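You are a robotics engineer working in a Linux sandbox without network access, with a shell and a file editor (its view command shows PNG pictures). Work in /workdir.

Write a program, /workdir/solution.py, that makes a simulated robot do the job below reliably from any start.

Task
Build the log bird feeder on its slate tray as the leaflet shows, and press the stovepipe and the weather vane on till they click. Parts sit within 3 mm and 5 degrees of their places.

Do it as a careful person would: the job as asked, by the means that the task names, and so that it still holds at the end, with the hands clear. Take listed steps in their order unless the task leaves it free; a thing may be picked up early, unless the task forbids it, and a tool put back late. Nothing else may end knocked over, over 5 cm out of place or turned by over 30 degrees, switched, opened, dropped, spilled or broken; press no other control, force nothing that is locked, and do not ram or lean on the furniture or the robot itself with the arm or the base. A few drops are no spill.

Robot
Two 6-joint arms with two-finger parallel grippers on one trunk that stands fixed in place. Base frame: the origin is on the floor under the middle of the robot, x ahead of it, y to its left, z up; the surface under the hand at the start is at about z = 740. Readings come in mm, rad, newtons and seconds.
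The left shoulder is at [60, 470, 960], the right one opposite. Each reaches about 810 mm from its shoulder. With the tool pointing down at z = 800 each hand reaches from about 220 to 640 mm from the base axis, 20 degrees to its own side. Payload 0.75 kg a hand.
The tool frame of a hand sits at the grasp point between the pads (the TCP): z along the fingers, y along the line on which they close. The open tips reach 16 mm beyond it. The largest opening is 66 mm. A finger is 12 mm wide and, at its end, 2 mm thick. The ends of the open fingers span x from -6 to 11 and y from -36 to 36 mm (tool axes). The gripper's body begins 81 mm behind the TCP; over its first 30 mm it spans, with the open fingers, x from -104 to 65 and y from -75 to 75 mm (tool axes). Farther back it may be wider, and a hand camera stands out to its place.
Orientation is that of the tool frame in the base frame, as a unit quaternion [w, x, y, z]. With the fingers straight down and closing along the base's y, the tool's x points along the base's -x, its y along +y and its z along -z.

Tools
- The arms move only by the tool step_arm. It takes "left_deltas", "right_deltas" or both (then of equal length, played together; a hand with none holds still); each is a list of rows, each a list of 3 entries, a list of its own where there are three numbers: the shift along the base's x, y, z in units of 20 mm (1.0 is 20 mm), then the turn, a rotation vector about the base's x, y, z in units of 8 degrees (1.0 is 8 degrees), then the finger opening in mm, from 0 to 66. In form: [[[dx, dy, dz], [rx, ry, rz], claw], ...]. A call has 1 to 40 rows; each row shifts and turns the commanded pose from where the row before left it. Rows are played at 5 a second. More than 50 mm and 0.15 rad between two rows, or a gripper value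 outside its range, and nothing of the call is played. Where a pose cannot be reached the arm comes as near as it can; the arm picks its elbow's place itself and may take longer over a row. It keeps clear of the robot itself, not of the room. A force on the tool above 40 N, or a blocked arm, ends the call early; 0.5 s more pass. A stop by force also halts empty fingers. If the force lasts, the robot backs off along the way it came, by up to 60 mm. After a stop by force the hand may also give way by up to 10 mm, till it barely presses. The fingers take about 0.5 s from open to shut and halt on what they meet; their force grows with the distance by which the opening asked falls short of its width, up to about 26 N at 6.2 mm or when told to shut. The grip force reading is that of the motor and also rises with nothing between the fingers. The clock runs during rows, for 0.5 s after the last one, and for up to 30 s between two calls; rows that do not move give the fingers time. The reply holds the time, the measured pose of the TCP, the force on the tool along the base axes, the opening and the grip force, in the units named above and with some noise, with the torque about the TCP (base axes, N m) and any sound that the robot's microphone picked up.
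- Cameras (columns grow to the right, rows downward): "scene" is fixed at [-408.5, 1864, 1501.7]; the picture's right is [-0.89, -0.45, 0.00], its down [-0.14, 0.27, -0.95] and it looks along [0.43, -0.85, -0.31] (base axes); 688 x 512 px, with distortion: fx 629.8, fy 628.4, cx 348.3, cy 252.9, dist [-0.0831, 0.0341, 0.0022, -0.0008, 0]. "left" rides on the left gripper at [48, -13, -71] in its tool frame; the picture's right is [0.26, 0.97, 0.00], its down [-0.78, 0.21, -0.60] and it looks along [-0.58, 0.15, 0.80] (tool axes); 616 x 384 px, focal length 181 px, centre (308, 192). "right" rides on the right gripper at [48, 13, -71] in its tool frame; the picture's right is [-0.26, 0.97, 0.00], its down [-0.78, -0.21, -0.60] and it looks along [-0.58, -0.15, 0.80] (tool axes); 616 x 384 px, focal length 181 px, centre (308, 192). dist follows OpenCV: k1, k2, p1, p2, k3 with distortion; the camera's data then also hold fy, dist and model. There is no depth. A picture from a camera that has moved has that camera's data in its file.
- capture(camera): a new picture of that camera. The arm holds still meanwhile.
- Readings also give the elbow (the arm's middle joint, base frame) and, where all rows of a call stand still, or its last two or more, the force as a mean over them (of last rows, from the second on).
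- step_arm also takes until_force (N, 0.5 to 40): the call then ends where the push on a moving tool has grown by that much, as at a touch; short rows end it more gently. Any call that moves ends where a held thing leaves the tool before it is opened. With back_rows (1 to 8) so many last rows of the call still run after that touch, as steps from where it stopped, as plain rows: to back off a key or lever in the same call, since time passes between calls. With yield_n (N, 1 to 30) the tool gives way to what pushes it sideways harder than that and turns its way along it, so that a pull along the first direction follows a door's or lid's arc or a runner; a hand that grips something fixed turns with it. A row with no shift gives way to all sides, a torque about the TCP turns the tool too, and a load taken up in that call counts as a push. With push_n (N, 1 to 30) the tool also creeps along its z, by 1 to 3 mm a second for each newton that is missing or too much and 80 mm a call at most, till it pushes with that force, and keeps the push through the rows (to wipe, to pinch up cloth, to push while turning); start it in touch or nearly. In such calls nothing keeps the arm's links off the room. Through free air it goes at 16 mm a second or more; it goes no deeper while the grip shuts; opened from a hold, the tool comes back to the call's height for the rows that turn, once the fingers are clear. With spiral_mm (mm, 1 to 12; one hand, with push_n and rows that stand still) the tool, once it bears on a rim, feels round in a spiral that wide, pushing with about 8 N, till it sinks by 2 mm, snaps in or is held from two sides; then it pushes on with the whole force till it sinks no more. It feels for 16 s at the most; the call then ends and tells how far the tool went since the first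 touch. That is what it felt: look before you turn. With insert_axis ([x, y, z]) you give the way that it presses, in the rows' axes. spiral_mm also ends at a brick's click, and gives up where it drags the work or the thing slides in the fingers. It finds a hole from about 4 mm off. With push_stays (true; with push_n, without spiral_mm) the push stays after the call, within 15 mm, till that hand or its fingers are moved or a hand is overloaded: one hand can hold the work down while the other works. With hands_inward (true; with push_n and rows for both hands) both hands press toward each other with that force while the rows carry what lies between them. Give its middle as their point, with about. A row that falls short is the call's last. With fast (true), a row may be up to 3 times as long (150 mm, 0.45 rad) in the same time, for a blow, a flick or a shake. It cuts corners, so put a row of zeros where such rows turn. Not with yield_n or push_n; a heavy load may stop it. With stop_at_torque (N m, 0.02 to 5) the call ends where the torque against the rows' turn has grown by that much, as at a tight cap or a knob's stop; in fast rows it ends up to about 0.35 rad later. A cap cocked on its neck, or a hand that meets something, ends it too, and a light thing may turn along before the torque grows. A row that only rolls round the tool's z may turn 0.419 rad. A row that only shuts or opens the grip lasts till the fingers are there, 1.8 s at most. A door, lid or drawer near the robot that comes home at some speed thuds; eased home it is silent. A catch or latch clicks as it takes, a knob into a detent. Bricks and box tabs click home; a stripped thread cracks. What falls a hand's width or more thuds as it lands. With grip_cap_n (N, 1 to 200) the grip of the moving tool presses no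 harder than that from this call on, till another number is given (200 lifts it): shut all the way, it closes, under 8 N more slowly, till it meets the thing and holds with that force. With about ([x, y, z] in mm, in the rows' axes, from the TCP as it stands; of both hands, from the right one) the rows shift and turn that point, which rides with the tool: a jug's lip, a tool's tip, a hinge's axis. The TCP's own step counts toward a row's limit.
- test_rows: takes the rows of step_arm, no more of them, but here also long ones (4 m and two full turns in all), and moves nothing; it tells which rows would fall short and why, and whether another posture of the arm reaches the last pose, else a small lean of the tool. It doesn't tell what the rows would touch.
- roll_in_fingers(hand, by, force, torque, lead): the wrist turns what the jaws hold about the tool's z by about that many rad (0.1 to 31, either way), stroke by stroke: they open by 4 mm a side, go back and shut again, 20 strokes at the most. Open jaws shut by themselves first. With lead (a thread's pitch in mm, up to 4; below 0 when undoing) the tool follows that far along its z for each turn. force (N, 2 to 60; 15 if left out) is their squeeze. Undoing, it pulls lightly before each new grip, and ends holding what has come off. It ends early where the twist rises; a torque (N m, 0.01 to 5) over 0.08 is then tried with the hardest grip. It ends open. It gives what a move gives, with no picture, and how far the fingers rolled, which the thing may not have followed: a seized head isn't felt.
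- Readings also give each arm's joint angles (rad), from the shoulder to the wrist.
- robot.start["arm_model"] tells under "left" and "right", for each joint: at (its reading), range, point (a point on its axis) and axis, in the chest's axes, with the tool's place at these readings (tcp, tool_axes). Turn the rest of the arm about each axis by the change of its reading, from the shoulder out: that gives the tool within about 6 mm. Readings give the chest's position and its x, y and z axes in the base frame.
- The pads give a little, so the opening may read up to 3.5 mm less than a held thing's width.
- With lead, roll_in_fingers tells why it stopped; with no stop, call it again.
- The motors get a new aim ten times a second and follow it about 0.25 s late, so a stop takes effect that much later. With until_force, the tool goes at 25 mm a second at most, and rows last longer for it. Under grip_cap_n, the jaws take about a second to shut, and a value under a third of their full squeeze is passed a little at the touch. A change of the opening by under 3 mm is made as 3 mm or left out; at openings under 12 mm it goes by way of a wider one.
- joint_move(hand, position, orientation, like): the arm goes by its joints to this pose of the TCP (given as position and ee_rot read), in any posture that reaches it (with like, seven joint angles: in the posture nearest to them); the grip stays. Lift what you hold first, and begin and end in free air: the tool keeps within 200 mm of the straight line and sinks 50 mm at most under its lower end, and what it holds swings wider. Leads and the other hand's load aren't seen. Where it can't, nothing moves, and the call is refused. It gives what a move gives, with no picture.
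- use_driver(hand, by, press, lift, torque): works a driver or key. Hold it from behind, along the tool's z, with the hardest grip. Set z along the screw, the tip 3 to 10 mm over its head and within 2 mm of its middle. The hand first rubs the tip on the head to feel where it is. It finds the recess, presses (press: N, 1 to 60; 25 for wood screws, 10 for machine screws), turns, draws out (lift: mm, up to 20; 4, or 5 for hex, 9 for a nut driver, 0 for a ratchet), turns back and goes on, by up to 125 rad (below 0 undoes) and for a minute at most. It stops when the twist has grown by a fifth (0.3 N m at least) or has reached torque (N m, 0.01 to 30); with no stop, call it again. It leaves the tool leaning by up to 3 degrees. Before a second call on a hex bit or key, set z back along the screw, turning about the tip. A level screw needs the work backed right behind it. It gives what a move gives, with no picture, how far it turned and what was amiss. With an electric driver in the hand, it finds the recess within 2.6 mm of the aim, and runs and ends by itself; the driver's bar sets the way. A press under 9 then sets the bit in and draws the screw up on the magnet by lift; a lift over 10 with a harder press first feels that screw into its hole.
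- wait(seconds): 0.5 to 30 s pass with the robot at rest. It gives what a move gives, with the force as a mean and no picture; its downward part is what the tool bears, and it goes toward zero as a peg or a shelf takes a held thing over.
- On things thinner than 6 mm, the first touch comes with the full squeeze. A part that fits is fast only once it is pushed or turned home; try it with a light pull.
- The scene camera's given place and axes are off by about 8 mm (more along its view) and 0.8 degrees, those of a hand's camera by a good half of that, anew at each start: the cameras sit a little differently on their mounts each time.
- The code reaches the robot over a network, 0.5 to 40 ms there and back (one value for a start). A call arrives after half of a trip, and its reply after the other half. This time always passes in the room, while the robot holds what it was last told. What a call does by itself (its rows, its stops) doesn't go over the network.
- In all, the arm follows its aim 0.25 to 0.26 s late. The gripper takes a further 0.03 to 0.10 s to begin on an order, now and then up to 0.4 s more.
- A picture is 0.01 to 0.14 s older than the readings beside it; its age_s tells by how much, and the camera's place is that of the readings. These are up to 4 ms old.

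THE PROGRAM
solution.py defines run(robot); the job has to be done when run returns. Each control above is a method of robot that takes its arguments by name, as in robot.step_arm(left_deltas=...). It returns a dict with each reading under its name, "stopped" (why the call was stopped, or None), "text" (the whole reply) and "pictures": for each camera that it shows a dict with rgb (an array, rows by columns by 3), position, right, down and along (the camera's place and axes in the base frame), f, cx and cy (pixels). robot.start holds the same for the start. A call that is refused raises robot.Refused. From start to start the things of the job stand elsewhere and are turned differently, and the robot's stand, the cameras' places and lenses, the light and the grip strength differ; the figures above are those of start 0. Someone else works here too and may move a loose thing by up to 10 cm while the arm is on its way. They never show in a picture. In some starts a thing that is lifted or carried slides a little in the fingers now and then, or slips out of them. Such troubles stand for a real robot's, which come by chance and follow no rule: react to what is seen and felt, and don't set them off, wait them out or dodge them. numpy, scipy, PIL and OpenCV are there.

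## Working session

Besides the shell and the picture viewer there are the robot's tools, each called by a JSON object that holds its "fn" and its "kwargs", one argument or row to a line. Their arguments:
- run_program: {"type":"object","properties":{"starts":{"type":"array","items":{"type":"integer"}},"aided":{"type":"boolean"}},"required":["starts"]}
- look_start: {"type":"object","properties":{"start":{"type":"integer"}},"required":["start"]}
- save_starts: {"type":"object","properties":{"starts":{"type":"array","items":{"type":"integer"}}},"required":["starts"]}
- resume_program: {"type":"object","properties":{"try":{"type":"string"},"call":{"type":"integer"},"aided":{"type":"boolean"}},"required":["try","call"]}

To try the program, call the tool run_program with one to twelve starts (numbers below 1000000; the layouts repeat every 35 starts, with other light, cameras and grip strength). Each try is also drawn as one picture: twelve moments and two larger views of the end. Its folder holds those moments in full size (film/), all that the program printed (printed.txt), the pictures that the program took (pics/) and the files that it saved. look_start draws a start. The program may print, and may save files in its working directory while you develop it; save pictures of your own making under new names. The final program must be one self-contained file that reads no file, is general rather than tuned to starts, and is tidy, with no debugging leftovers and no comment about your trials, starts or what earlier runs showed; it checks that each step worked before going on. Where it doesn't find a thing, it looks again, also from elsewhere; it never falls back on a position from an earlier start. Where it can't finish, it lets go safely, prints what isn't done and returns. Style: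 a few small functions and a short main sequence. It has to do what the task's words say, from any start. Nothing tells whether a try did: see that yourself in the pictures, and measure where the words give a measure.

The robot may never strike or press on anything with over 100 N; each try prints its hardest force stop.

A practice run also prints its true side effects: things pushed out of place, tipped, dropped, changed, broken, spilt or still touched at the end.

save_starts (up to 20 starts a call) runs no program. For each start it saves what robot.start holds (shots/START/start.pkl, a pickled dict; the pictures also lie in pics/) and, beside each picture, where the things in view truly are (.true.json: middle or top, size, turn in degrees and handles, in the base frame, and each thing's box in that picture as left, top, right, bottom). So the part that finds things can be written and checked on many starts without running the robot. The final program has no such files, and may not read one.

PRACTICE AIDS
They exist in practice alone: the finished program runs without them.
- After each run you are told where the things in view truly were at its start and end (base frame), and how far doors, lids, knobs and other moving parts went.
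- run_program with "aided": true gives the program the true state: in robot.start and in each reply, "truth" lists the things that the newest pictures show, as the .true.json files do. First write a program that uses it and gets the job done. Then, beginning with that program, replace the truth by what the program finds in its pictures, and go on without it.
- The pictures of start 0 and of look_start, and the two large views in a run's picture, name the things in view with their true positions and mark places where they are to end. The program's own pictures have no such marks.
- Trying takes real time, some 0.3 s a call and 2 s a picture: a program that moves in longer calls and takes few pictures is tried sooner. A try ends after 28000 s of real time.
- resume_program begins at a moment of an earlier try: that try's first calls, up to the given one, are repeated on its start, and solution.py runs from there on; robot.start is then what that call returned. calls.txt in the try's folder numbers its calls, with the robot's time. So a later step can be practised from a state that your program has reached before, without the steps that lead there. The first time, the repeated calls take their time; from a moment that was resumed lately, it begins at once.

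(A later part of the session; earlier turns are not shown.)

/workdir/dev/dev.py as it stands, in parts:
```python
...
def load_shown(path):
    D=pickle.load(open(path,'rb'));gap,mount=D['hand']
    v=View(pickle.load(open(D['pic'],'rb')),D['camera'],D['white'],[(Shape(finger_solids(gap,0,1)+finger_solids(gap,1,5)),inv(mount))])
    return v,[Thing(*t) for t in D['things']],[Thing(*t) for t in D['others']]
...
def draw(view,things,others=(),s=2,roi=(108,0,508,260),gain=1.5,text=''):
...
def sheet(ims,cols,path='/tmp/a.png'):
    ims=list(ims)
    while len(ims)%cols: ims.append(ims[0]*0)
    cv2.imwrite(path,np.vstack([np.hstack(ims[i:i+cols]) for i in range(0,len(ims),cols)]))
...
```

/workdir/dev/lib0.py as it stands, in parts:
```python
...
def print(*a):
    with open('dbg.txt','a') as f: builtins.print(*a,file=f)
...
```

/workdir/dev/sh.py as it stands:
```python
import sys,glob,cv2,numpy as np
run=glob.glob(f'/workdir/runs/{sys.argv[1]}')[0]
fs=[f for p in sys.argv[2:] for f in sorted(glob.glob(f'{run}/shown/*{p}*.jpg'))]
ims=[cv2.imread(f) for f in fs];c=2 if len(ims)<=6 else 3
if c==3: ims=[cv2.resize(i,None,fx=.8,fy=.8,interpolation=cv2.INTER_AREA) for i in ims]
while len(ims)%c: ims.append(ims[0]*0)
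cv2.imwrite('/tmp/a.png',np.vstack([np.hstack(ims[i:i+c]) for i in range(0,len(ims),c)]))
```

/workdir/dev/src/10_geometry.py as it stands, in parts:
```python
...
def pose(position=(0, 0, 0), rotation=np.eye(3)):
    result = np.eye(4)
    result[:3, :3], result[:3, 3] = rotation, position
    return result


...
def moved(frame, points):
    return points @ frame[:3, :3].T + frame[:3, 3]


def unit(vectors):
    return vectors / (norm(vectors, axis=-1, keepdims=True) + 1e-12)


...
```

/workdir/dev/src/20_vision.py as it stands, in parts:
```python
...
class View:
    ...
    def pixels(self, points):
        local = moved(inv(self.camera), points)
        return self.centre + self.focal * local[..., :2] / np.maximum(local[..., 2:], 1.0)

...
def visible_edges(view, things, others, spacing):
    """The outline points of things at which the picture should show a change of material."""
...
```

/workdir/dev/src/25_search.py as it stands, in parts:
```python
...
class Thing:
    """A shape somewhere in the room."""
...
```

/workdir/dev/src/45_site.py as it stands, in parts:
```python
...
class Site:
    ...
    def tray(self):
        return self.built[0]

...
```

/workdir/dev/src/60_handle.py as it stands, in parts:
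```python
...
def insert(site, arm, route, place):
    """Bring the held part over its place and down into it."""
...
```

```bash
cd /workdir; grep -v "settle\|thread [0-9]\|lower" runs/029_start1/dbg.txt | cut -c1-170 | head -120
```

```text
calibrated 14 [501.0 3.1 754.0] 0.28 ([0.0 -0.0 -0.0 0.9 1.9 0.5] [-1.1 -0.0 0.0 3.3 0.9 1.1])
   search leaflet 14 ((0.70 (719.00 -155.00)) (0.31 (417.00 -236.00)))
   search roof 14 ((0.75 (373.00 -260.00)))
   search red gable 14 ((0.71 (506.00 -192.00)))
   search green gable 14 ((0.73 (577.00 -244.00)))
   search long log 14 ((0.96 (314.00 415.00)) (0.95 (631.00 422.00)) (0.94 (540.00 341.00)) (0.94 (427.00 355.00)) (0.91 (356.00 371.00)) (0.83 (707.00 276.00)) (0.37 (40
   search short log 14 ((0.98 (634.00 52.00)) (0.98 (613.00 267.00)) (0.98 (307.00 173.00)) (0.98 (561.00 192.00)) (0.95 (380.00 191.00)) (0.92 (479.00 208.00)) (0.44 (23
   search perch 14 ((0.66 (301.00 -18.00)) (0.60 (358.00 31.00)) (0.32 (509.00 -114.00)))
   search pipe 14 ((0.59 (360.00 -86.00)) (0.28 (545.00 -112.00)))
   search vane 14 ((0.75 (641.00 -121.00)) (0.24 (241.00 -612.00)))
STEP 0 perch call 64 t 157 cpu 29
  start perch [300.9 -17.9 743.7] right cost 0.4 grasp 0.0 direct
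    look 0.77 [2.5 1.2 -2.0 0.1 -0.1 0.7]
    gap 10.90 [-1.0 -1.1 -1.6 0.3 -0.4 -0.1]
    load 0.49 [-0.8 -1.7 -2.2 0.3 -1.4 -0.5]
    load 0.65 [2.1 0.7 -3.7 0.0 1.6 0.5]
    sight 0.94 [0.1 -0.8 0.0 -0.3 0.0 0.1]
      cradle [-5.2 -0.4 15.7 0.2 -0.3 0.2]
      cradle [-4.5 -0.3 4.2 0.3 -0.0 0.1] 12.80
      cradle [2.4 0.3 1.8 -0.0 0.2 0.4] 12.60
      cradle [4.2 0.6 -1.7 -0.0 0.2 0.4] 12.50
    sight 0.90 [-0.3 -1.1 -1.4 0.2 -0.4 0.1]
    inspect 0.46 [-1.4 -0.5 2.7 0.0 0.1 0.0]
STEP 1 perch call 86 t 217 cpu 31
  start perch [358.5 30.9 746.3] left cost 0.0 grasp 0.0 direct
    look 0.66 [-0.7 -0.0 -2.6 -0.1 0.0 2.4]
    gap 10.90 [0.6 -0.4 -0.1 0.0 0.2 -0.0]
    load 0.50 [-0.4 -0.2 -1.4 0.0 0.6 -0.6]
    load 0.73 [0.2 -0.4 -2.7 0.0 0.9 -0.2]
    sight 0.81 [-0.9 -0.1 0.0 0.1 -0.3 0.1]
      cradle [-5.1 0.3 15.1 -0.0 0.0 -0.3]
      cradle [-2.7 -1.9 7.5 -0.7 -0.6 0.2] 13.40
      cradle [3.8 -1.1 5.5 -0.0 -0.1 -0.1] 12.70
      cradle [4.6 -1.3 4.3 -0.3 -0.1 0.1] 13.00
    sight 0.84 [0.0 0.3 -1.6 -0.4 -0.2 0.0]
    inspect 0.74 [1.4 -1.5 8.2 0.0 0.9 -0.1]
  SETBACK the perch does not sit in its place
  start perch [501.9 98.4 782.5] left cost 0.0 grasp 0.0 direct
    look 0.79 [-0.6 -2.4 4.7 0.2 -0.0 0.5]
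    gap 0.00 [-2.1 -2.2 -1.4 0.1 -0.3 0.2]
  SETBACK the fingers missed the perch
  start perch [501.4 98.1 787.8] left cost 0.0 grasp 0.0 direct
    look 0.65 [-9.1 -0.4 0.6 0.0 0.1 -0.7]
    gap 0.00 [-1.1 -0.1 -0.6 0.0 -0.1 0.0]
  SETBACK the fingers missed the perch
  start perch [492.3 98.0 788.6] left cost 0.0 grasp 0.0 direct
    look 0.64 [-1.9 0.2 0.9 0.0 -0.2 -0.0]
    gap 0.00 [0.1 0.2 0.6 -0.4 0.1 -0.3]
  SETBACK the fingers missed the perch
  start perch [490.4 98.6 789.3] left cost 0.0 grasp 0.0 direct
    look 0.63 [0.5 -0.2 -0.0 0.0 -0.1 0.0]
    gap 0.00 [-0.7 -0.4 0.8 -0.3 0.1 -0.2]
  SETBACK the fingers missed the perch
  start perch [490.9 98.4 789.4] left cost 0.0 grasp 0.0 direct
    look 0.65 [-0.9 0.1 0.0 0.0 -0.1 -0.0]
    gap 0.00 [-0.6 0.0 0.1 -0.2 0.1 -0.3]
  SETBACK the fingers missed the perch
  start perch [490.0 98.5 789.4] left cost 0.0 grasp 0.0 direct
    look 0.64 [-0.4 0.1 0.2 0.0 -0.1 0.0]
    gap 0.00 [-0.8 -0.3 0.1 -0.3 -0.0 0.0]
  SETBACK the fingers missed the perch
  start perch [489.6 98.7 789.6] left cost 0.0 grasp 0.0 direct
    look 0.64 [0.1 0.0 -0.2 0.0 -0.0 -0.1]
    gap 0.00 [0.1 0.1 1.3 -0.2 -0.0 -0.1]
  SETBACK the fingers missed the perch
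  start perch [489.6 98.6 789.4] left cost 0.0 grasp 0.0 direct
    look 0.59 [0.1 -0.0 0.1 0.0 -0.1 0.0]
    gap 0.00 [0.6 2.3 2.4 -0.2 0.2 -0.4]
  SETBACK the fingers missed the perch
  start perch [489.7 98.7 789.4] left cost 0.0 grasp 0.0 direct
    look 0.65 [-0.5 -0.3 0.2 0.0 -0.2 0.1]
    gap 0.00 [-0.5 -0.9 -2.1 0.0 -0.1 -0.2]
  SETBACK the fingers missed the perch
  start perch [489.3 98.5 789.7] left cost 0.0 grasp 0.0 direct
    look 0.63 [0.1 -0.1 0.2 0.0 -0.2 0.0]
    gap 0.00 [-1.8 -1.4 -2.1 0.2 -0.1 -0.0]
  SETBACK the fingers missed the perch
  start perch [489.4 98.4 790.0] left cost 0.0 grasp 0.0 direct
    look 0.68 [-0.1 0.4 -0.5 0.0 -0.1 0.0]
    gap 0.00 [-1.7 -1.5 -1.9 0.2 -0.2 0.1]
  SETBACK the fingers missed the perch
  start perch [489.3 98.6 789.3] left cost 0.0 grasp 0.0 direct
    look 0.63 [0.1 -0.0 -0.4 0.0 -0.1 0.0]
    gap 0.00 [-1.4 -1.2 -1.1 0.2 -0.1 -0.2]
  SETBACK the fingers missed the perch
  start perch [489.4 98.4 789.0] left cost 0.0 grasp 0.0 direct
    look 0.64 [1.3 0.0 -0.8 0.0 0.0 -0.0]
    gap 0.00 [-1.0 -0.9 -0.9 0.1 -0.2 -0.1]
  SETBACK the fingers missed the perch
  start perch [490.6 98.1 788.3] left cost 0.0 grasp 0.0 direct
    look 0.63 [-1.0 -0.0 0.2 0.0 -0.1 0.0]
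    gap 0.00 [0.8 0.2 -1.9 0.1 0.2 -0.2]
  SETBACK the fingers missed the perch
  start perch [489.7 98.2 788.5] left cost 0.0 grasp 0.0 direct
    look 0.60 [-0.2 -0.0 0.6 0.0 -0.1 -0.1]
    gap 0.00 [-0.4 -1.8 -1.2 0.2 -0.2 -0.1]
  SETBACK the fingers missed the perch
  start perch [489.4 98.4 789.1] left cost 0.0 grasp 0.0 direct
    look 0.64 [0.8 0.0 -0.4 0.0 0.0 0.0]
    gap 0.00 [-1.3 -1.1 -2.0 0.2 -0.1 -0.3]
  SETBACK the fingers missed the perch
  start perch [490.2 98.3 788.8] left cost 0.0 grasp 0.0 direct
    look 0.62 [-0.2 0.1 -0.3 0.0 -0.1 -0.0]
    gap 0.00 [-0.6 -1.0 -0.5 0.1 -0.2 0.2]
  SETBACK the fingers missed the perch
  start perch [490.0 98.3 788.5] left cost 0.0 grasp 0.0 direct
    look 0.63 [-0.6 -0.3 0.2 0.0 -0.1 0.0]
    gap 0.00 [0.0 -0.1 -0.9 0.4 -0.1 -0.2]
  SETBACK the fingers missed the perch
  start perch [489.4 98.0 788.8] left cost 0.0 grasp 0.0 direct
    look 0.69 [0.6 0.2 -0.1 0.0 0.0 0.0]
    gap 0.00 [-0.5 -2.2 -0.6 0.1 -0.1 -0.2]
  SETBACK the fingers missed the perch
FAILURE the perch would not go into its place
```

```bash
cd /workdir; ls runs/029_start1/shown | grep jpg | head -20; python dev/sh.py '029_start1' 0086_inspect 0108_inspect 0111_pick 0118_pick 0125_pick 0098_load
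```

```text
0066_pick.jpg
0073_load.jpg
0075_load.jpg
0075_sight.jpg
0086_inspect.jpg
0086_sight.jpg
0089_pick.jpg
0093_load.jpg
0095_load.jpg
0095_sight.jpg
0103_inspect.jpg
0103_sight.jpg
0107_pick.jpg
0114_pick.jpg
0122_pick.jpg
0129_pick.jpg
0137_pick.jpg
0145_pick.jpg
0154_pick.jpg
0161_pick.jpg
```

View /tmp/a.png

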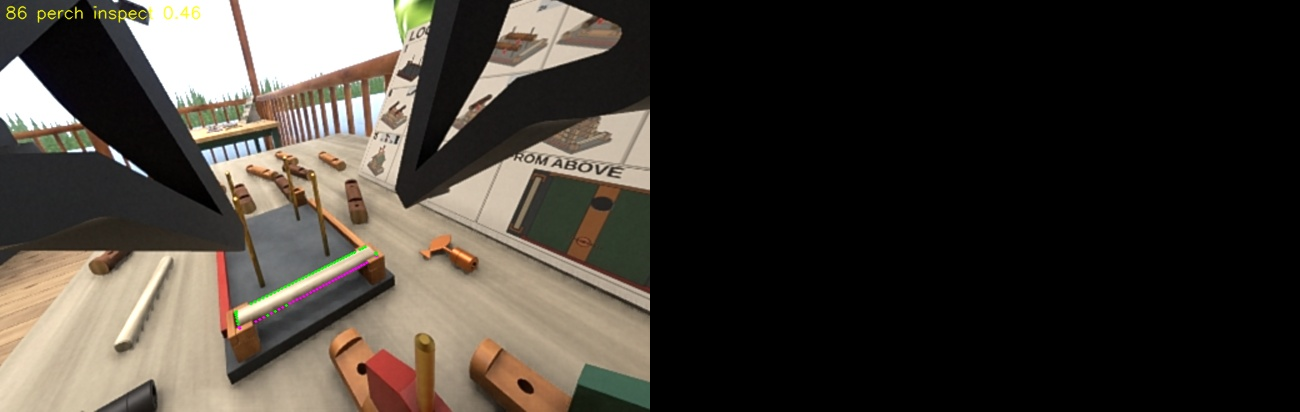

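```bash
cd /workdir; python dev/sh.py '029_start1' 0086_inspect 0103_inspect 0107_pick 0114_pick 0095_load 0089_pick; cat dev/z.py dev/crop.py
```

```text
import sys; sys.path.insert(0,'/workdir/dev')
from dev import *
def zoom(path,s=4,half=(80,60),overlay=True):
    v,T,O=load_shown(path);c=v.pixels(T[-1].heart)
    x0,y0=int(np.clip(c[0]-half[0],0,616-2*half[0])),int(np.clip(c[1]-half[1],0,384-2*half[1]))
    return draw(v,T if overlay else [],O,s=s,roi=(x0,y0,x0+2*half[0],y0+2*half[1]),gain=1.2,text=path[-18:-4])
if __name__=='__main__':
    fs=[f for p in sys.argv[2:] for f in sorted(glob.glob(f'/workdir/runs/{sys.argv[1]}/shown/*{p}*.pkl'))]
    sheet([zoom(f,s=3,half=(70,60),overlay=o) for o in (False,True) for f in fs],len(fs))
import sys; sys.path.insert(0,'/workdir/dev')
from dev import *
def crops(run,p,n=4,half=45,s=2.3):
    V,tray=survey_views(run);p=np.array([*p,746.]);out=[]
    for v in sorted(V,key=lambda v:norm(v.camera[:3,3]-p)):
        c=v.pixels(p)
        if v.inside(c,10) and v.cast(c[None],[])[2][0]<0 and len(out)<n:
            im=cv2.getRectSubPix(np.clip(v.rgb[...,::-1]*1.2,0,255).astype(np.uint8),(2*half,2*half),tuple(map(float,c)))
            out.append(cv2.resize(im[::-1,::-1],None,fx=s,fy=s,interpolation=cv2.INTER_CUBIC))
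    return out+[np.zeros((round(2*half*s),)*2+(3,),np.uint8)]*(n-len(out))
if __name__=='__main__':
    ims=[]
    for a in sys.argv[1:]:
        run,x,y=a.split(',');ims+=crops(run,(float(x),float(y)),3)
    sheet(ims,6)
```

View /tmp/a.png

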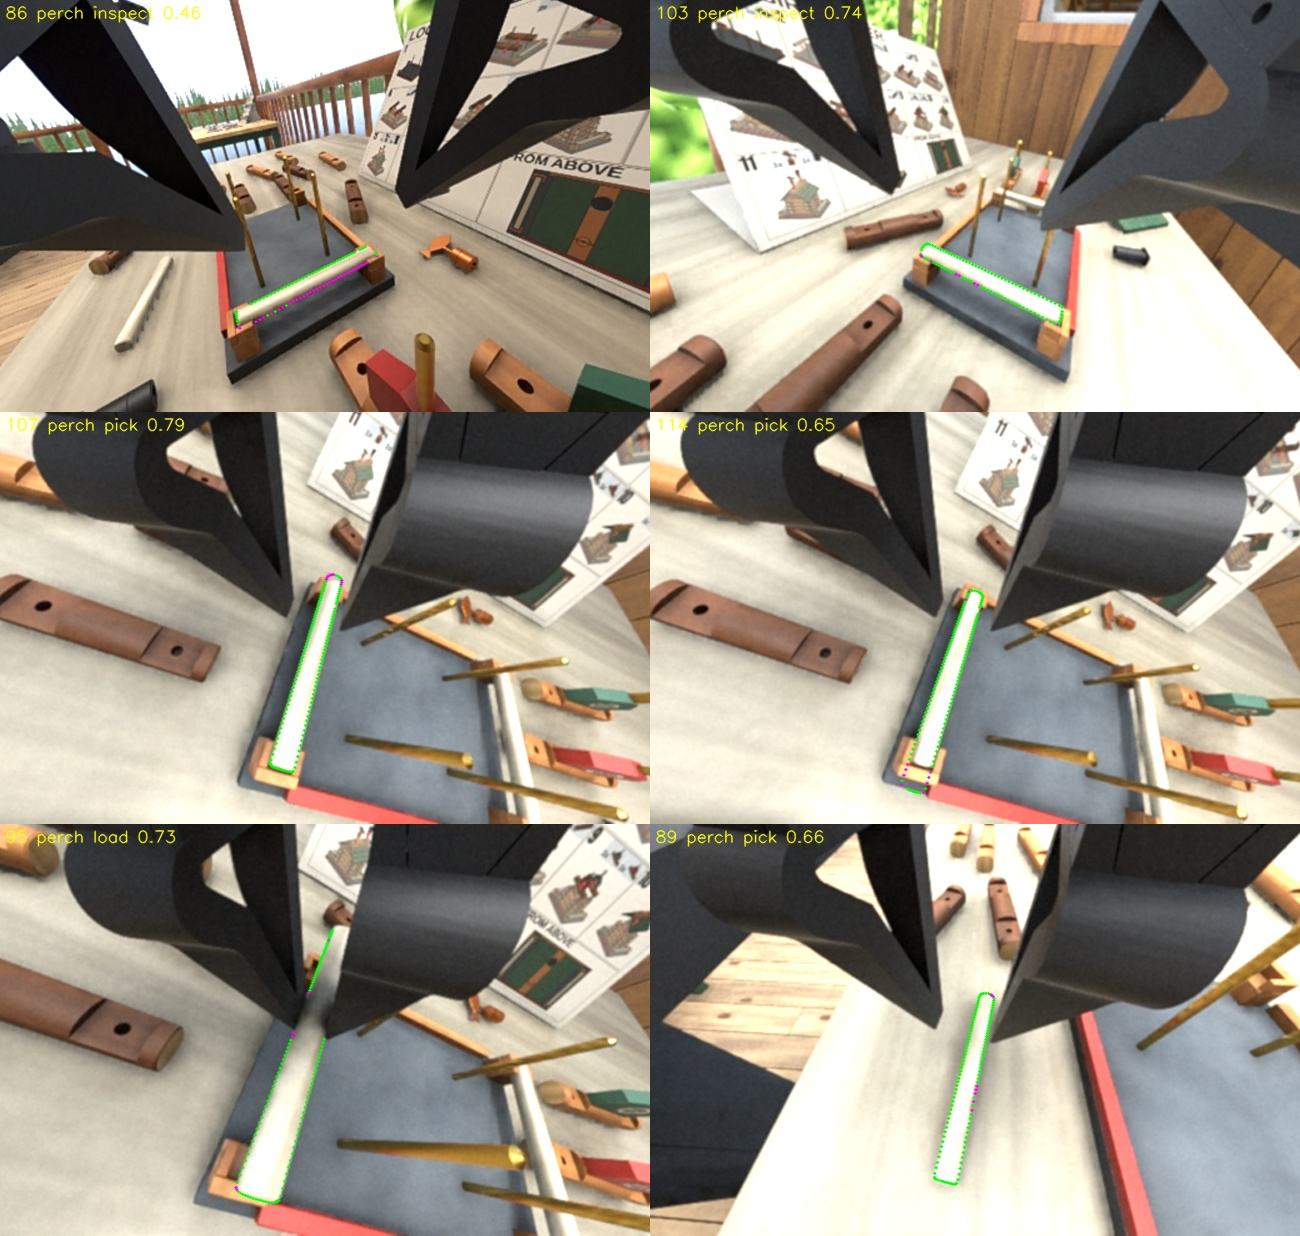

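```bash
cd /workdir; cat > dev/t_bloom.py <<'E'
import sys; sys.path.insert(0,'/workdir/dev')
from dev import *
for f,y in (('029_start1/shown/0103_inspect',93),('029_start1/shown/0086_inspect',-93)):
    v,T,O=load_shown(f'/workdir/runs/{f}.pkl');tray=O[0].frame;P=Thing('perch',tray@pose((0,y,22)))
    raw=pickle.load(open(pickle.load(open(f'/workdir/runs/{f}.pkl','rb'))['pic'],'rb'))['rgb'].astype(np.float32)
    print(f,v.white)
    for x in (-30,0,30):
        c=moved(P.frame,np.array([x,0,0.]));a=v.pixels(c);d=unit(v.pixels(moved(P.frame,np.array([x+1,0,0.])))-a);n=d[::-1]*(1,-1)
        r=6*v.focal/moved(inv(v.camera),c)[2]
        s=np.arange(-11,11.1,1.)
        prof=np.mean([cv2.remap(raw,(a+n*s[:,None]+d*k)[None].astype(np.float32),None,cv2.INTER_LINEAR)[0,:,1] for k in range(-4,5)],0)
        pts,nor,*_=visible_edges(v,[P],O,1.0);px=v.pixels(pts);k=abs((px-a)@d)<1.5
        print(x,'edges',np.sort((px[k]-a)@n)[[0,-1]].round(1),prof.round().astype(int))
E
python dev/t_bloom.py
```

```text
029_start1/shown/0103_inspect [174.39 168.27 152.5 ]
-30 edges [-6.9  7.1] [207 222 231 234 232 227 223 214 204 190 171 152 134 109  88  85  85  85  85  85  82  77  72]
0 edges [-6.5  6.6] [194 232 244 241 232 223 212 202 192 179 161 145 130 110  95  93  92  92  90  87  80  74  70]
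30 edges [-6.1  6.2] [152 217 238 234 221 205 191 181 172 162 148 133 116  99  90  89  89  87  83  76  70  65  61]
029_start1/shown/0086_inspect [158.59 146.2  127.83]
-30 edges [-7.1  7. ] [ 50  52  54  54  54  47  43  48  55  66  84 102 117 135 156 170 171 163 155 149 114  68  68]
0 edges [-6.7  6.5] [ 49  54  57  58  60  52  44  49  56  70  92 115 130 142 163 166 154 144 144 137  82  68  72]
30 edges [-6.3  6.1] [ 36  42  48  49  49  54  53  55  61  75  94 115 130 144 150 143 136 139 154 105  57  63  65]
```

```bash
cd /workdir; grep -v "settle\|thread [0-9]\|lower" runs/029_start10/dbg.txt | cut -c1-150 | head -90
```

```text
calibrated 14 [456.2 -3.3 754.0] -0.03 ([0.7 -0.1 -0.1 -2.9 -0.4 -2.4] [-1.0 -0.2 0.5 1.4 0.6 -0.4])
   search leaflet 14 ((0.54 (705.00 -115.00)))
   search roof 14 ((0.84 (321.00 -258.00)))
   search red gable 14 ((0.64 (529.00 -233.00)) (0.34 (256.00 330.00)))
   search green gable 14 ((0.76 (630.00 -146.00)) (0.36 (256.00 330.00)))
   search long log 14 ((0.96 (392.00 357.00)) (0.95 (506.00 369.00)) (0.92 (325.00 389.00)) (0.84 (561.00 374.00)) (0.83 (765.00 284.00)) (0.54 (253.0
   search short log 14 ((0.99 (589.00 175.00)) (0.98 (343.00 157.00)) (0.98 (287.00 -48.00)) (0.97 (295.00 188.00)) (0.97 (399.00 199.00)) (0.87 (467.
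   search perch 14 ((0.73 (311.00 -149.00)) (0.70 (588.00 -81.00)) (0.31 (485.00 114.00)))
   search pipe 14 ((0.62 (394.00 -393.00)))
   search vane 14 ((0.84 (527.00 -381.00)) (0.34 (490.00 675.00)))
STEP 0 perch call 64 t 151 cpu 27
  start perch [311.0 -149.4 744.3] right cost 1.1 grasp 0.1 direct
    look 0.89 [-0.5 0.2 2.1 -0.2 0.7 0.1]
    gap 10.90 [-1.3 0.3 0.4 -0.1 -0.0 0.2]
    load 0.46 [0.3 0.8 -2.1 0.0 0.8 0.5]
    load 0.44 [-0.1 0.2 -0.4 -0.0 0.1 -0.0]
    sight 0.91 [-1.7 0.4 -0.6 -0.2 -0.1 0.0]
      cradle [-5.4 0.8 16.3 0.2 -0.0 -0.2]
      cradle [-3.0 2.1 5.7 0.6 -0.6 -0.3] 12.30
      cradle [1.3 2.6 4.9 0.4 0.2 -0.3] 12.30
      cradle [2.1 2.8 4.3 0.6 0.1 -0.5] 12.70
    sight 0.78 [2.8 -0.3 -2.5 0.2 -0.3 0.9]
    inspect 0.23 [-1.7 0.2 5.9 -0.0 5.6 -0.0]
    sight 0.82 [3.0 -0.0 -2.8 0.3 -0.2 0.8]
    inspect 0.32 [0.2 0.6 8.4 -0.0 5.0 -0.0]
  SETBACK the perch does not sit in its place
  start perch [457.6 -97.2 781.5] right cost 0.0 grasp 0.0 direct
    look 0.92 [-2.0 2.6 -0.6 -0.0 0.0 -2.3]
    gap 10.90 [-0.2 1.2 -0.1 -0.2 -0.1 0.1]
    load 0.45 [6.4 1.9 -2.5 -0.2 1.5 0.2]
    load 0.62 [-0.0 0.1 -0.5 -0.0 0.0 -0.0]
    sight 0.92 [-0.9 0.3 -0.2 -0.1 -0.2 -0.2]
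      cradle [-4.7 0.6 15.3 0.0 -0.3 -0.1]
      cradle [-1.7 3.3 8.6 1.2 -0.9 -0.1] 12.80
      cradle [7.3 3.7 8.5 1.3 -0.8 -0.3] 11.20
      cradle [9.1 5.5 4.5 1.4 -0.9 -0.1] 12.10
    sight 0.83 [-0.7 0.1 -2.6 0.3 -0.3 -0.1]
    inspect 0.13 [0.0 -0.1 -0.6 0.0 0.0 -0.0]
    sight 0.88 [-0.7 -0.1 -2.6 0.3 -0.2 -0.1]
    inspect 0.10 [0.1 0.0 4.2 -0.0 4.0 0.0]
  SETBACK the perch does not sit in its place
   search perch 1 ((0.21 (575.00 116.00)))
   search perch 1 ((0.37 (434.00 133.00)))
   search perch 14 ((0.35 (490.00 -126.00)) (0.23 (360.00 369.00)))
   search perch 14 ((0.32 (374.00 154.00)) (0.22 (362.00 358.00)))
   search perch 14 ((0.30 (364.00 209.00)) (0.25 (224.00 615.00)))
  start perch [587.9 -81.5 747.1] right cost 7.8 grasp 2.1 direct
    look 0.89 [-0.1 1.4 -2.1 -0.0 -0.1 -0.2]
    gap 10.90 [1.1 -0.9 -0.5 0.2 -0.0 0.1]
    load 0.75 [0.6 -3.3 -1.2 -11.7 1.3 -1.9]
    load 0.69 [-0.6 -0.3 -1.6 -0.1 0.4 0.6]
    sight 0.73 [0.1 0.3 -0.6 -0.0 0.3 -0.1]
      cradle [-5.1 -0.5 17.9 0.3 -0.5 0.3]
      cradle [-1.6 5.4 9.8 0.9 -1.0 0.4] 13.00
      cradle [4.4 8.2 11.1 1.1 -1.0 0.6] 11.80
      cradle [6.0 11.3 11.4 1.4 -1.0 0.5] 12.00
    sight 0.74 [-0.7 -0.2 -2.3 0.2 -0.2 -0.0]
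    inspect 0.35 [0.7 -0.3 3.1 0.0 -7.6 0.0]
  SETBACK the perch does not sit in its place
  start perch [457.5 -97.1 776.6] right cost 0.0 grasp 0.0 direct
    look 0.79 [18.9 4.9 0.9 -0.7 -0.8 -5.2]
  SETBACK the perch has moved
  start perch [476.0 -92.8 781.1] right cost 0.0 grasp 0.0 direct
    look 0.63 [2.7 0.6 3.0 -0.2 0.1 -0.7]
    gap 0.00 [-1.6 4.8 -5.7 -0.8 -0.7 0.2]
  SETBACK the fingers missed the perch
  start perch [478.3 -93.0 784.5] right cost 0.0 grasp 0.0 direct
    look 0.66 [-7.1 1.5 3.5 -0.2 0.0 -0.3]
    gap 0.00 [-0.5 -0.7 1.1 -0.0 0.0 0.2]
  SETBACK the fingers missed the perch
  start perch [471.0 -91.4 787.3] right cost 0.0 grasp 0.0 direct
    look 0.55 [-0.8 1.1 2.0 -0.2 0.1 -0.2]
    gap 0.00 [0.6 1.3 1.1 -0.2 -0.0 0.1]
  SETBACK the fingers missed the perch
  start perch [470.0 -90.6 789.3] right cost 0.1 grasp 0.1 direct
    look 0.68 [12.6 0.3 2.7 -0.1 -0.1 -0.2]
  SETBACK the perch has moved
  start perch [482.0 -92.5 793.5] right cost 0.0 grasp 0.0 direct
    look 0.61 [-15.7 0.7 2.3 -0.1 -0.3 -0.1]
  SETBACK the perch has moved
  start perch [466.3 -90.2 794.0] right cost 0.0 grasp 0.0 direct
    look 0.66 [10.9 0.3 0.3 -0.1 -0.1 0.0]
    gap 0.00 [0.3 0.4 0.1 0.0 0.2 0.2]
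  SETBACK the fingers missed the perch
  start perch [477.1 -91.5 795.8] right cost 0.0 grasp 0.0 direct
    look 0.57 [-12.3 -0.2 0.7 -0.0 -0.2 0.0]
  SETBACK the perch has moved
  start perch [464.9 -90.2 794.8] right cost 0.0 grasp 0.0 direct
    look 0.55 [11.8 0.5 0.7 -0.0 -0.1 0.0]
    gap 0.00 [-0.1 -0.9 0.3 -0.0 0.1 0.3]
```

```bash
cd /workdir; cat > dev/z.py <<'E'
import sys; sys.path.insert(0,'/workdir/dev')
from dev import *
def zoom(path,s=4,half=(80,60),overlay=True):
    v,T,O=load_shown(path);c=v.pixels(T[-1].heart)
    x0,y0=int(np.clip(c[0]-half[0],0,616-2*half[0])),int(np.clip(c[1]-half[1],0,384-2*half[1]))
    return draw(v,T if overlay else [],O,s=s,roi=(x0,y0,x0+2*half[0],y0+2*half[1]),gain=1.15,text=path[-18:-4])
if __name__=='__main__':
    o=sys.argv[1]=='o'
    fs=[f for p in sys.argv[2:] for f in sorted(glob.glob('/workdir/runs/%s/shown/*%s*.pkl'%tuple(p.split(':'))))]
    sheet([zoom(f,s=2.4,half=(90,90),overlay=o) for f in fs],3)
E
python dev/z.py n 029_start1:0086_inspect 029_start1:0103_inspect 029_start1:0107_pick 029_start1:0114_pick 029_start10:008?_inspect; ls runs/029_start10/shown | grep -v sight | grep jpg | head -20 | xargs
```

```text
0066_pick.jpg 0070_load.jpg 0072_load.jpg 0080_inspect.jpg 0082_inspect.jpg 0086_pick.jpg 0090_load.jpg 0092_load.jpg 0101_inspect.jpg 0103_inspect.jpg 0200_pick.jpg 0204_load.jpg 0207_load.jpg 0218_inspect.jpg 0222_pick.jpg 0226_pick.jpg 0233_pick.jpg 0240_pick.jpg 0246_pick.jpg 0250_pick.jpg
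```

View /tmp/a.png

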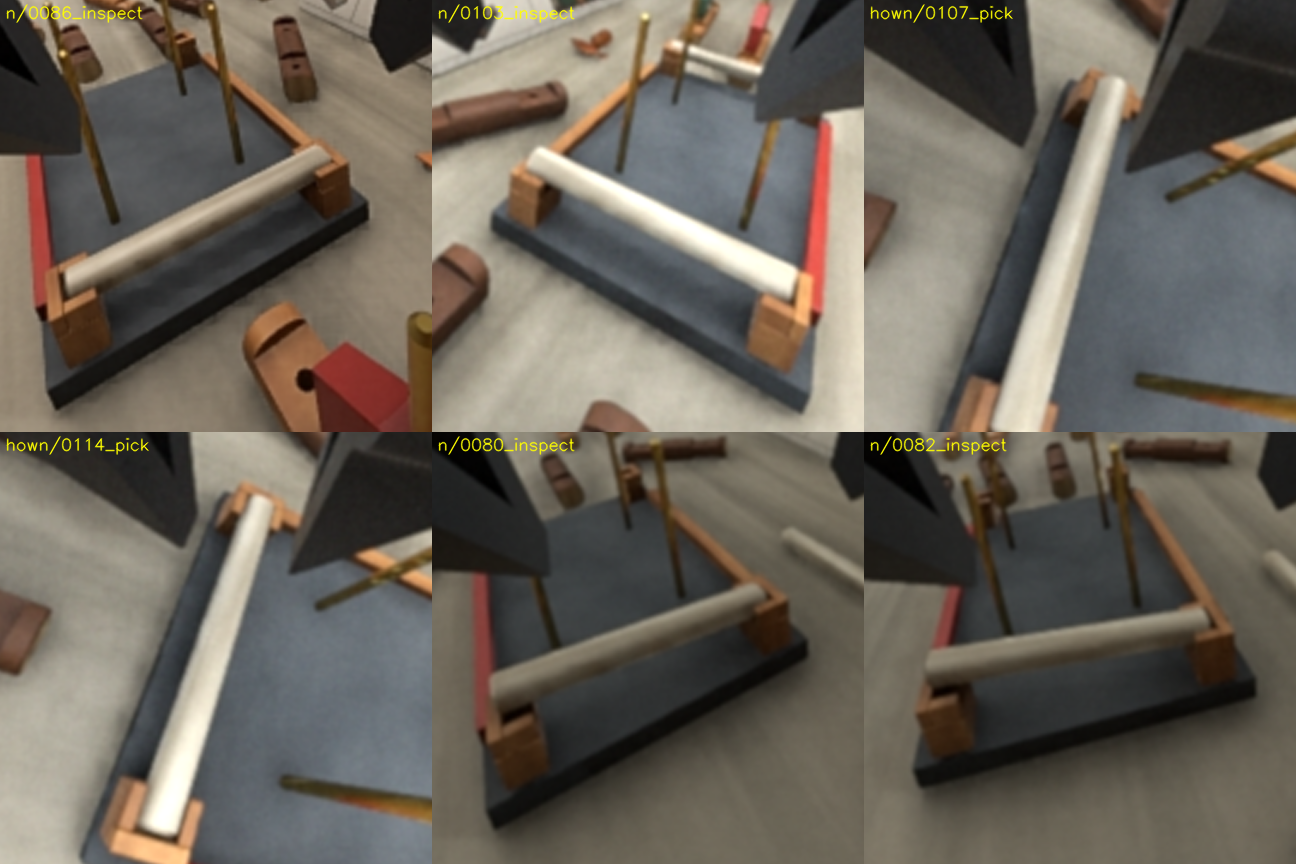

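```bash
cd /workdir; grep "STEP\|SETBACK\|inspect\|cradle\|stage \|FAIL\|END\|heard\|lost\|stopped\|search\|start" runs/029_start20/dbg.txt | cut -c1-140 | awk '/^STEP 2 /{p=1} 1' | head -150
```

```text
   search leaflet 14 ((0.64 (749.00 -57.00)))
   search roof 14 ((0.74 (387.00 -247.00)))
   search red gable 14 ((0.60 (511.00 -190.00)) (0.27 (434.00 458.00)))
   search green gable 14 ((0.69 (584.00 -179.00)) (0.27 (619.00 460.00)))
   search long log 14 ((0.98 (387.00 398.00)) (0.96 (489.00 428.00)) (0.94 (619.00 460.00)) (0.91 (703.00 327.00)) (0.89 (434.00 458.00)) (0
   search short log 14 ((0.98 (582.00 306.00)) (0.97 (318.00 170.00)) (0.95 (650.00 39.00)) (0.94 (382.00 248.00)) (0.92 (457.00 254.00)) (0
   search perch 14 ((0.73 (396.00 33.00)) (0.66 (344.00 30.00)) (0.28 (484.00 172.00)))
   search pipe 14 ((0.30 (658.00 -93.00)))
   search vane 14 ((0.79 (598.00 -366.00)) (0.29 (242.00 -451.00)))
   search pipe 14 ((0.65 (664.00 -91.00)) (0.25 (244.00 299.00)))
STEP 0 perch call 94 t 230 cpu 37
  start perch [343.6 30.3 744.2] right cost 0.2 grasp 0.1 direct
  SETBACK the perch was taken badly
   search perch 1 ((0.75 (346.00 30.00)) (0.26 (604.00 89.00)))
  start perch [346.2 29.6 743.3] right cost 0.3 grasp 0.1 direct
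  SETBACK the perch was taken badly
   search perch 1 ((0.72 (348.00 29.00)) (0.20 (617.00 107.00)))
  start perch [348.3 29.2 743.3] right cost 0.3 grasp 0.1 direct
  SETBACK the perch was taken badly
   search perch 1 ((0.54 (348.00 18.00)) (0.27 (607.00 -58.00)))
  start perch [347.9 18.2 744.5] right cost 0.2 grasp 0.1 direct
  SETBACK the perch has moved
  start perch [352.1 31.2 743.5] right cost 0.3 grasp 0.1 direct
  SETBACK the perch was taken badly
   search perch 1 ((0.79 (354.00 27.00)) (0.48 (620.00 299.00)))
  start perch [353.8 26.6 744.4] right cost 0.2 grasp 0.1 direct
  SETBACK the perch was taken badly
   search perch 1 ((0.78 (357.00 25.00)) (0.35 (611.00 -40.00)))
  start perch [357.0 25.3 744.1] right cost 0.2 grasp 0.1 direct
  SETBACK the perch was taken badly
   search perch 1 ((0.82 (359.00 22.00)) (0.31 (631.00 -64.00)))
  start perch [359.4 21.9 743.5] right cost 0.3 grasp 0.1 direct
  SETBACK the perch was taken badly
   search perch 1 ((0.79 (363.00 19.00)) (0.29 (631.00 -62.00)))
  start perch [363.4 19.3 744.3] right cost 0.2 grasp 0.1 direct
  SETBACK the perch was taken badly
   search perch 1 ((0.79 (367.00 18.00)) (0.30 (610.00 -60.00)))
  start perch [366.7 18.4 743.9] right cost 0.3 grasp 0.1 direct
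  SETBACK the perch was taken badly
   search perch 1 ((0.77 (370.00 17.00)) (0.28 (611.00 -45.00)))
  start perch [369.5 16.7 744.0] right cost 0.3 grasp 0.1 direct
      [268] stopped=stopped in row 1 (right hand): the force on the tool passed its limit at 40 N (the readings are from after the stop); th
  SETBACK stopped in row 1 (right hand): the force on the tool passed its limit at 40 N (the readings are from after the stop); the commande
  start perch [365.3 16.7 744.1] right cost 0.2 grasp 0.1 direct
      [278] stopped=stopped in row 1 (right hand): the force on the tool passed its limit at 48 N (the readings are from after the stop); th
  SETBACK stopped in row 1 (right hand): the force on the tool passed its limit at 48 N (the readings are from after the stop); the commande
  start perch [368.1 21.9 744.4] right cost 0.2 grasp 0.1 direct
      cradle [-4.7 -1.2 15.6 -0.0 -0.0 0.2]
      cradle [-3.2 1.6 7.4 0.9 -0.6 0.3] 12.30
      cradle [2.2 2.1 6.0 0.7 0.1 0.6] 12.00
      cradle [2.8 3.1 3.6 0.8 0.3 0.8] 12.40
    inspect 0.49 [1.6 0.8 7.4 -0.0 2.0 0.1]
  SETBACK the perch does not sit in its place
  start perch [508.5 -42.9 781.5] right cost 0.1 grasp 0.1 direct
      cradle [-4.7 -0.1 16.4 -0.1 -0.0 0.1]
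      cradle [-2.5 2.9 10.3 0.9 -0.6 -0.1] 14.70
      cradle [2.4 3.2 8.8 0.6 0.1 0.3] 15.00
      cradle [2.8 3.5 8.3 0.7 0.2 0.6] 14.80
    inspect 0.45 [1.6 1.1 8.8 -0.0 1.1 0.1]
  SETBACK the perch does not sit in its place
  start perch [509.4 -43.9 782.9] right cost 0.1 grasp 0.1 direct
      cradle [-5.2 0.3 14.8 -0.1 0.1 0.3]
      cradle [-2.2 2.1 10.4 0.6 -1.0 0.0] 14.10
      cradle [2.5 2.1 8.6 0.1 -0.4 0.6] 13.70
      cradle [3.3 2.3 6.9 0.2 -0.2 0.7] 14.10
    inspect 0.44 [1.4 0.8 3.2 0.0 0.1 -0.0]
STEP 1 perch call 339 t 665 cpu 57
  start perch [396.4 33.3 745.7] left cost 0.6 grasp 0.1 direct
      cradle [-6.4 0.6 14.1 -0.2 -0.6 -0.3]
      cradle [-1.1 -3.0 4.4 -0.8 -1.4 -0.0] 12.00
      cradle [4.9 -4.6 1.4 -0.8 -1.6 -0.4] 11.10
      cradle [8.2 -6.3 -3.6 -1.3 -2.3 -0.5] 10.00
    inspect 0.85 [-0.9 0.8 6.0 -0.0 -0.3 -0.0]
  SETBACK the perch does not sit in its place
  start perch [506.8 144.2 781.3] left cost 0.0 grasp 0.0 direct
  SETBACK the fingers missed the perch
  start perch [506.7 143.3 788.2] left cost 0.0 grasp 0.0 direct
  SETBACK the fingers missed the perch
  start perch [498.4 142.0 785.2] left cost 0.0 grasp 0.0 direct
      cradle [-4.9 -1.0 15.7 0.1 0.0 -0.5]
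      cradle [-2.4 -1.5 3.2 -0.0 -0.2 -0.5] 12.00
      cradle [2.9 -2.8 1.0 0.4 0.7 -1.4] 12.30
      cradle [4.8 -3.2 -1.7 0.6 0.7 -1.8] 11.50
    inspect 0.82 [-0.9 0.8 5.7 -0.0 -0.6 -0.0]
  SETBACK the perch does not sit in its place
  start perch [507.9 141.8 781.4] left cost 0.0 grasp 0.0 direct
  SETBACK the fingers missed the perch
  start perch [507.9 141.1 788.5] left cost 0.0 grasp 0.0 direct
  SETBACK the fingers missed the perch
  start perch [502.1 140.0 783.1] left cost 0.0 grasp 0.0 direct
      cradle [-4.5 -0.3 15.2 0.1 -0.0 -0.3]
      cradle [-3.5 1.4 -0.4 0.4 0.5 -0.2] 15.20
      cradle [2.2 0.2 -2.3 0.9 1.4 -1.0] 14.10
      cradle [4.8 -0.3 -4.9 1.3 1.5 -1.4] 14.50
    inspect 0.65 [-0.8 0.0 0.4 0.0 -0.2 0.0]
STEP 2 long log call 435 t 805 cpu 64
  start long log [488.6 427.5 752.4] left cost 6.7 grasp 1.3 direct
  stage [310.0 -32.6 751.8] 59.39
  start long log [434.4 458.3 750.3] left cost 6.7 grasp 1.3 direct
    inspect 0.81 [-0.0 0.9 0.1 -0.3 0.0 0.4]
STEP 3 long log call 480 t 879 cpu 69
  start long log [387.3 397.6 752.5] left cost 3.3 grasp 0.1 direct
    inspect 0.84 [-0.1 0.2 0.4 0.3 0.2 0.3]
STEP 4 short log call 511 t 921 cpu 71
  start short log [382.0 248.1 751.4] left cost 2.9 grasp 0.4 direct
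    inspect 0.89 [-0.5 0.3 -0.1 0.2 -0.4 -0.4]
STEP 5 short log call 542 t 976 cpu 75
  start short log [582.3 305.8 751.6] left cost 0.6 grasp 0.1 direct
    inspect 0.94 [-0.4 0.6 -0.8 0.3 -0.2 -0.6]
STEP 6 long log call 588 t 1045 cpu 78
  start long log [308.9 428.5 751.9] left cost 2.6 grasp 0.7 direct
    inspect 0.83 [-0.1 -0.2 0.3 0.6 0.2 0.5]
STEP 7 long log call 624 t 1111 cpu 81
  start long log [618.8 459.9 750.8] left cost 0.3 grasp 0.1 direct
    inspect 0.92 [0.1 0.0 0.3 0.4 0.3 0.3]
STEP 8 short log call 653 t 1166 cpu 84
  start short log [457.1 254.5 751.5] left cost 2.0 grasp 0.7 direct
    inspect 0.92 [-0.0 -0.1 0.0 0.1 0.1 -0.3]
STEP 9 short log call 677 t 1222 cpu 88
  start short log [318.1 170.3 751.4] left cost 0.2 grasp 0.1 direct
    inspect 0.92 [0.1 0.1 -0.4 -0.0 0.2 -0.5]
STEP 10 long log call 701 t 1285 cpu 91
  start long log [311.0 -33.9 751.8] left cost 3.2 grasp 0.7 direct
    inspect 0.93 [-0.1 -0.0 0.1 -0.3 0.1 0.0]
STEP 11 long log call 736 t 1383 cpu 95
  start long log [702.8 326.9 751.8] left cost 1.4 grasp 0.4 direct
    inspect 0.86 [-0.3 -0.2 0.3 0.2 0.3 0.4]
STEP 12 short log call 774 t 1498 cpu 99
  start short log [656.7 228.3 752.1] left cost 10.0 grasp 2.1 staged
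  stage [369.5 6.0 751.8] 95.58
  start short log [370.0 4.7 751.8] right cost 1.7 grasp 0.7 direct
    inspect 0.81 [-1.0 -0.4 -0.1 -0.8 -0.6 0.3]
STEP 13 short log call 812 t 1590 cpu 105
  start short log [649.5 39.1 750.9] left cost inf grasp 0.0 direct
  start short log [649.5 39.1 750.9] left cost inf grasp 0.0 direct
    lost short log [649.5 39.1 750.9]
  SETBACK no short log can be reached
   search short log 1 ((0.79 (649.00 40.00)))
  start short log [649.3 39.9 751.5] left cost inf grasp 0.0 direct
  start short log [649.3 39.9 751.5] left cost inf grasp 0.0 direct
    lost short log [649.3 39.9 751.5]
  SETBACK no short log can be reached
   search short log 1 ((0.63 (650.00 40.00)))
  start short log [649.5 39.8 751.6] left cost inf grasp 0.0 direct
  start short log [649.5 39.8 751.6] left cost inf grasp 0.0 direct
    lost short log [649.5 39.8 751.6]
  SETBACK no short log can be reached
   search short log 1 ((0.51 (650.00 40.00)))
  start short log [649.6 39.9 751.4] left cost inf grasp 0.0 direct
  start short log [649.6 39.9 751.4] left cost inf grasp 0.0 direct
```

```bash
cd /workdir; grep "STEP\|SETBACK\|cradle\|stage \|FAIL\|END\|heard\|lost\|stopped\|search" runs/029_start26/dbg.txt | cut -c1-140 | head -100
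```

```text
   search leaflet 14 ((0.53 (689.00 -130.00)))
   search roof 14 ((0.85 (303.00 -316.00)))
   search red gable 14 ((0.82 (434.00 -263.00)) (0.29 (267.00 344.00)))
   search green gable 14 ((0.78 (526.00 -319.00)) (0.30 (267.00 344.00)))
   search long log 14 ((0.95 (500.00 285.00)) (0.94 (447.00 330.00)) (0.94 (400.00 387.00)) (0.93 (267.00 344.00)) (0.93 (546.00 352.00)) (0
   search short log 14 ((0.97 (617.00 138.00)) (0.97 (267.00 84.00)) (0.97 (389.00 152.00)) (0.95 (342.00 148.00)) (0.93 (760.00 331.00)) (0
   search perch 14 ((0.77 (294.00 -113.00)) (0.66 (571.00 -78.00)) (0.39 (367.00 112.00)))
   search pipe 14 ((0.27 (505.00 -165.00)))
   search vane 14 ((0.87 (431.00 -496.00)) (0.29 (498.00 626.00)))
   search pipe 14 ((0.24 (368.00 148.00)) (0.22 (686.00 -407.00)))
   search pipe 14 ((0.89 (681.00 -393.00)))
STEP 0 perch call 123 t 276 cpu 38
      cradle [-5.2 -0.8 15.0 -0.0 0.1 0.3]
      cradle [-3.3 2.5 7.4 0.5 -0.6 0.1] 13.00
      cradle [1.2 3.2 6.5 0.0 0.3 0.3] 13.20
      cradle [2.1 3.4 5.4 -0.3 0.4 0.6] 13.50
  SETBACK the perch does not sit in its place
      cradle [-4.9 -1.0 16.3 0.1 -0.1 0.2]
      cradle [-4.1 -0.1 5.7 0.1 -0.4 0.2] 12.10
      cradle [0.8 0.6 5.5 -0.0 0.5 0.2] 12.10
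      cradle [0.8 1.1 2.2 0.1 0.7 0.2] 11.80
STEP 1 perch call 160 t 358 cpu 41
  stage [321.5 -67.6 746.0] 100.91
      cradle [-5.7 -0.1 15.2 0.1 0.3 0.3]
      cradle [-3.9 -0.5 4.6 -0.4 -0.2 0.2] 11.00
      cradle [0.3 -1.4 4.0 0.0 0.4 0.2] 10.80
      cradle [1.7 -2.0 2.4 0.0 0.7 0.3] 11.50
  SETBACK the perch does not sit in its place
      cradle [-5.8 0.7 16.3 0.2 0.1 0.1]
      cradle [-3.4 -2.2 11.1 -0.6 -0.6 -0.1] 13.30
      cradle [0.7 -2.5 10.7 -0.3 0.1 -0.1] 13.80
      cradle [0.7 -2.9 10.3 -0.4 0.1 -0.1] 13.40
STEP 2 long log call 209 t 449 cpu 46
  stage [284.0 -71.7 751.8] 84.20
STEP 3 long log call 242 t 515 cpu 50
STEP 4 short log call 272 t 567 cpu 53
STEP 5 short log call 295 t 611 cpu 56
STEP 6 long log call 315 t 651 cpu 59
STEP 7 long log call 338 t 703 cpu 62
STEP 8 short log call 368 t 779 cpu 65
  stage [294.4 -1.7 751.8] 65.44
STEP 9 short log call 403 t 856 cpu 70
STEP 10 long log call 433 t 930 cpu 73
STEP 11 long log call 463 t 1003 cpu 77
  SETBACK the long log did not go on
STEP 12 short log call 520 t 1150 cpu 83
  stage [304.5 -37.3 751.8] 65.93
STEP 13 short log call 564 t 1274 cpu 89
  stage [307.7 309.9 751.8] 178.65
STEP 14 green gable call 607 t 1407 cpu 95
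STEP 15 red gable call 648 t 1585 cpu 99
  SETBACK the red gable did not go on
  SETBACK the red gable did not go on
  stage [543.1 -264.3 751.8] 149.65
  SETBACK the red gable did not go on
STEP 16 roof call 790 t 2338 cpu 112
STEP 17 pipe call 811 t 2426 cpu 115
    lost pipe [680.8 -393.0 750.0]
  SETBACK no pipe can be reached
   search pipe 1 ((0.17 (688.00 -404.00)))
   search pipe 1 ((0.70 (680.00 -393.00)))
    lost pipe [680.1 -393.0 750.8]
  SETBACK no pipe can be reached
   search pipe 1 ()
   search pipe 1 ()
   search pipe 14 ((0.31 (462.00 -166.00)) (0.14 (689.00 -394.00)))
   search pipe 14 ((0.45 (689.00 -390.00)) (0.21 (439.00 -171.00)))
    lost pipe [688.7 -389.9 750.5]
  SETBACK the pipe is not where it was
   search pipe 1 ()
   search pipe 1 ()
   search pipe 14 ()
   search pipe 14 ((0.18 (690.00 -401.00)) (0.28 (489.00 -167.00)))
   search pipe 13 ((0.16 (659.00 -380.00)))
FAILURE no pipe was found
```

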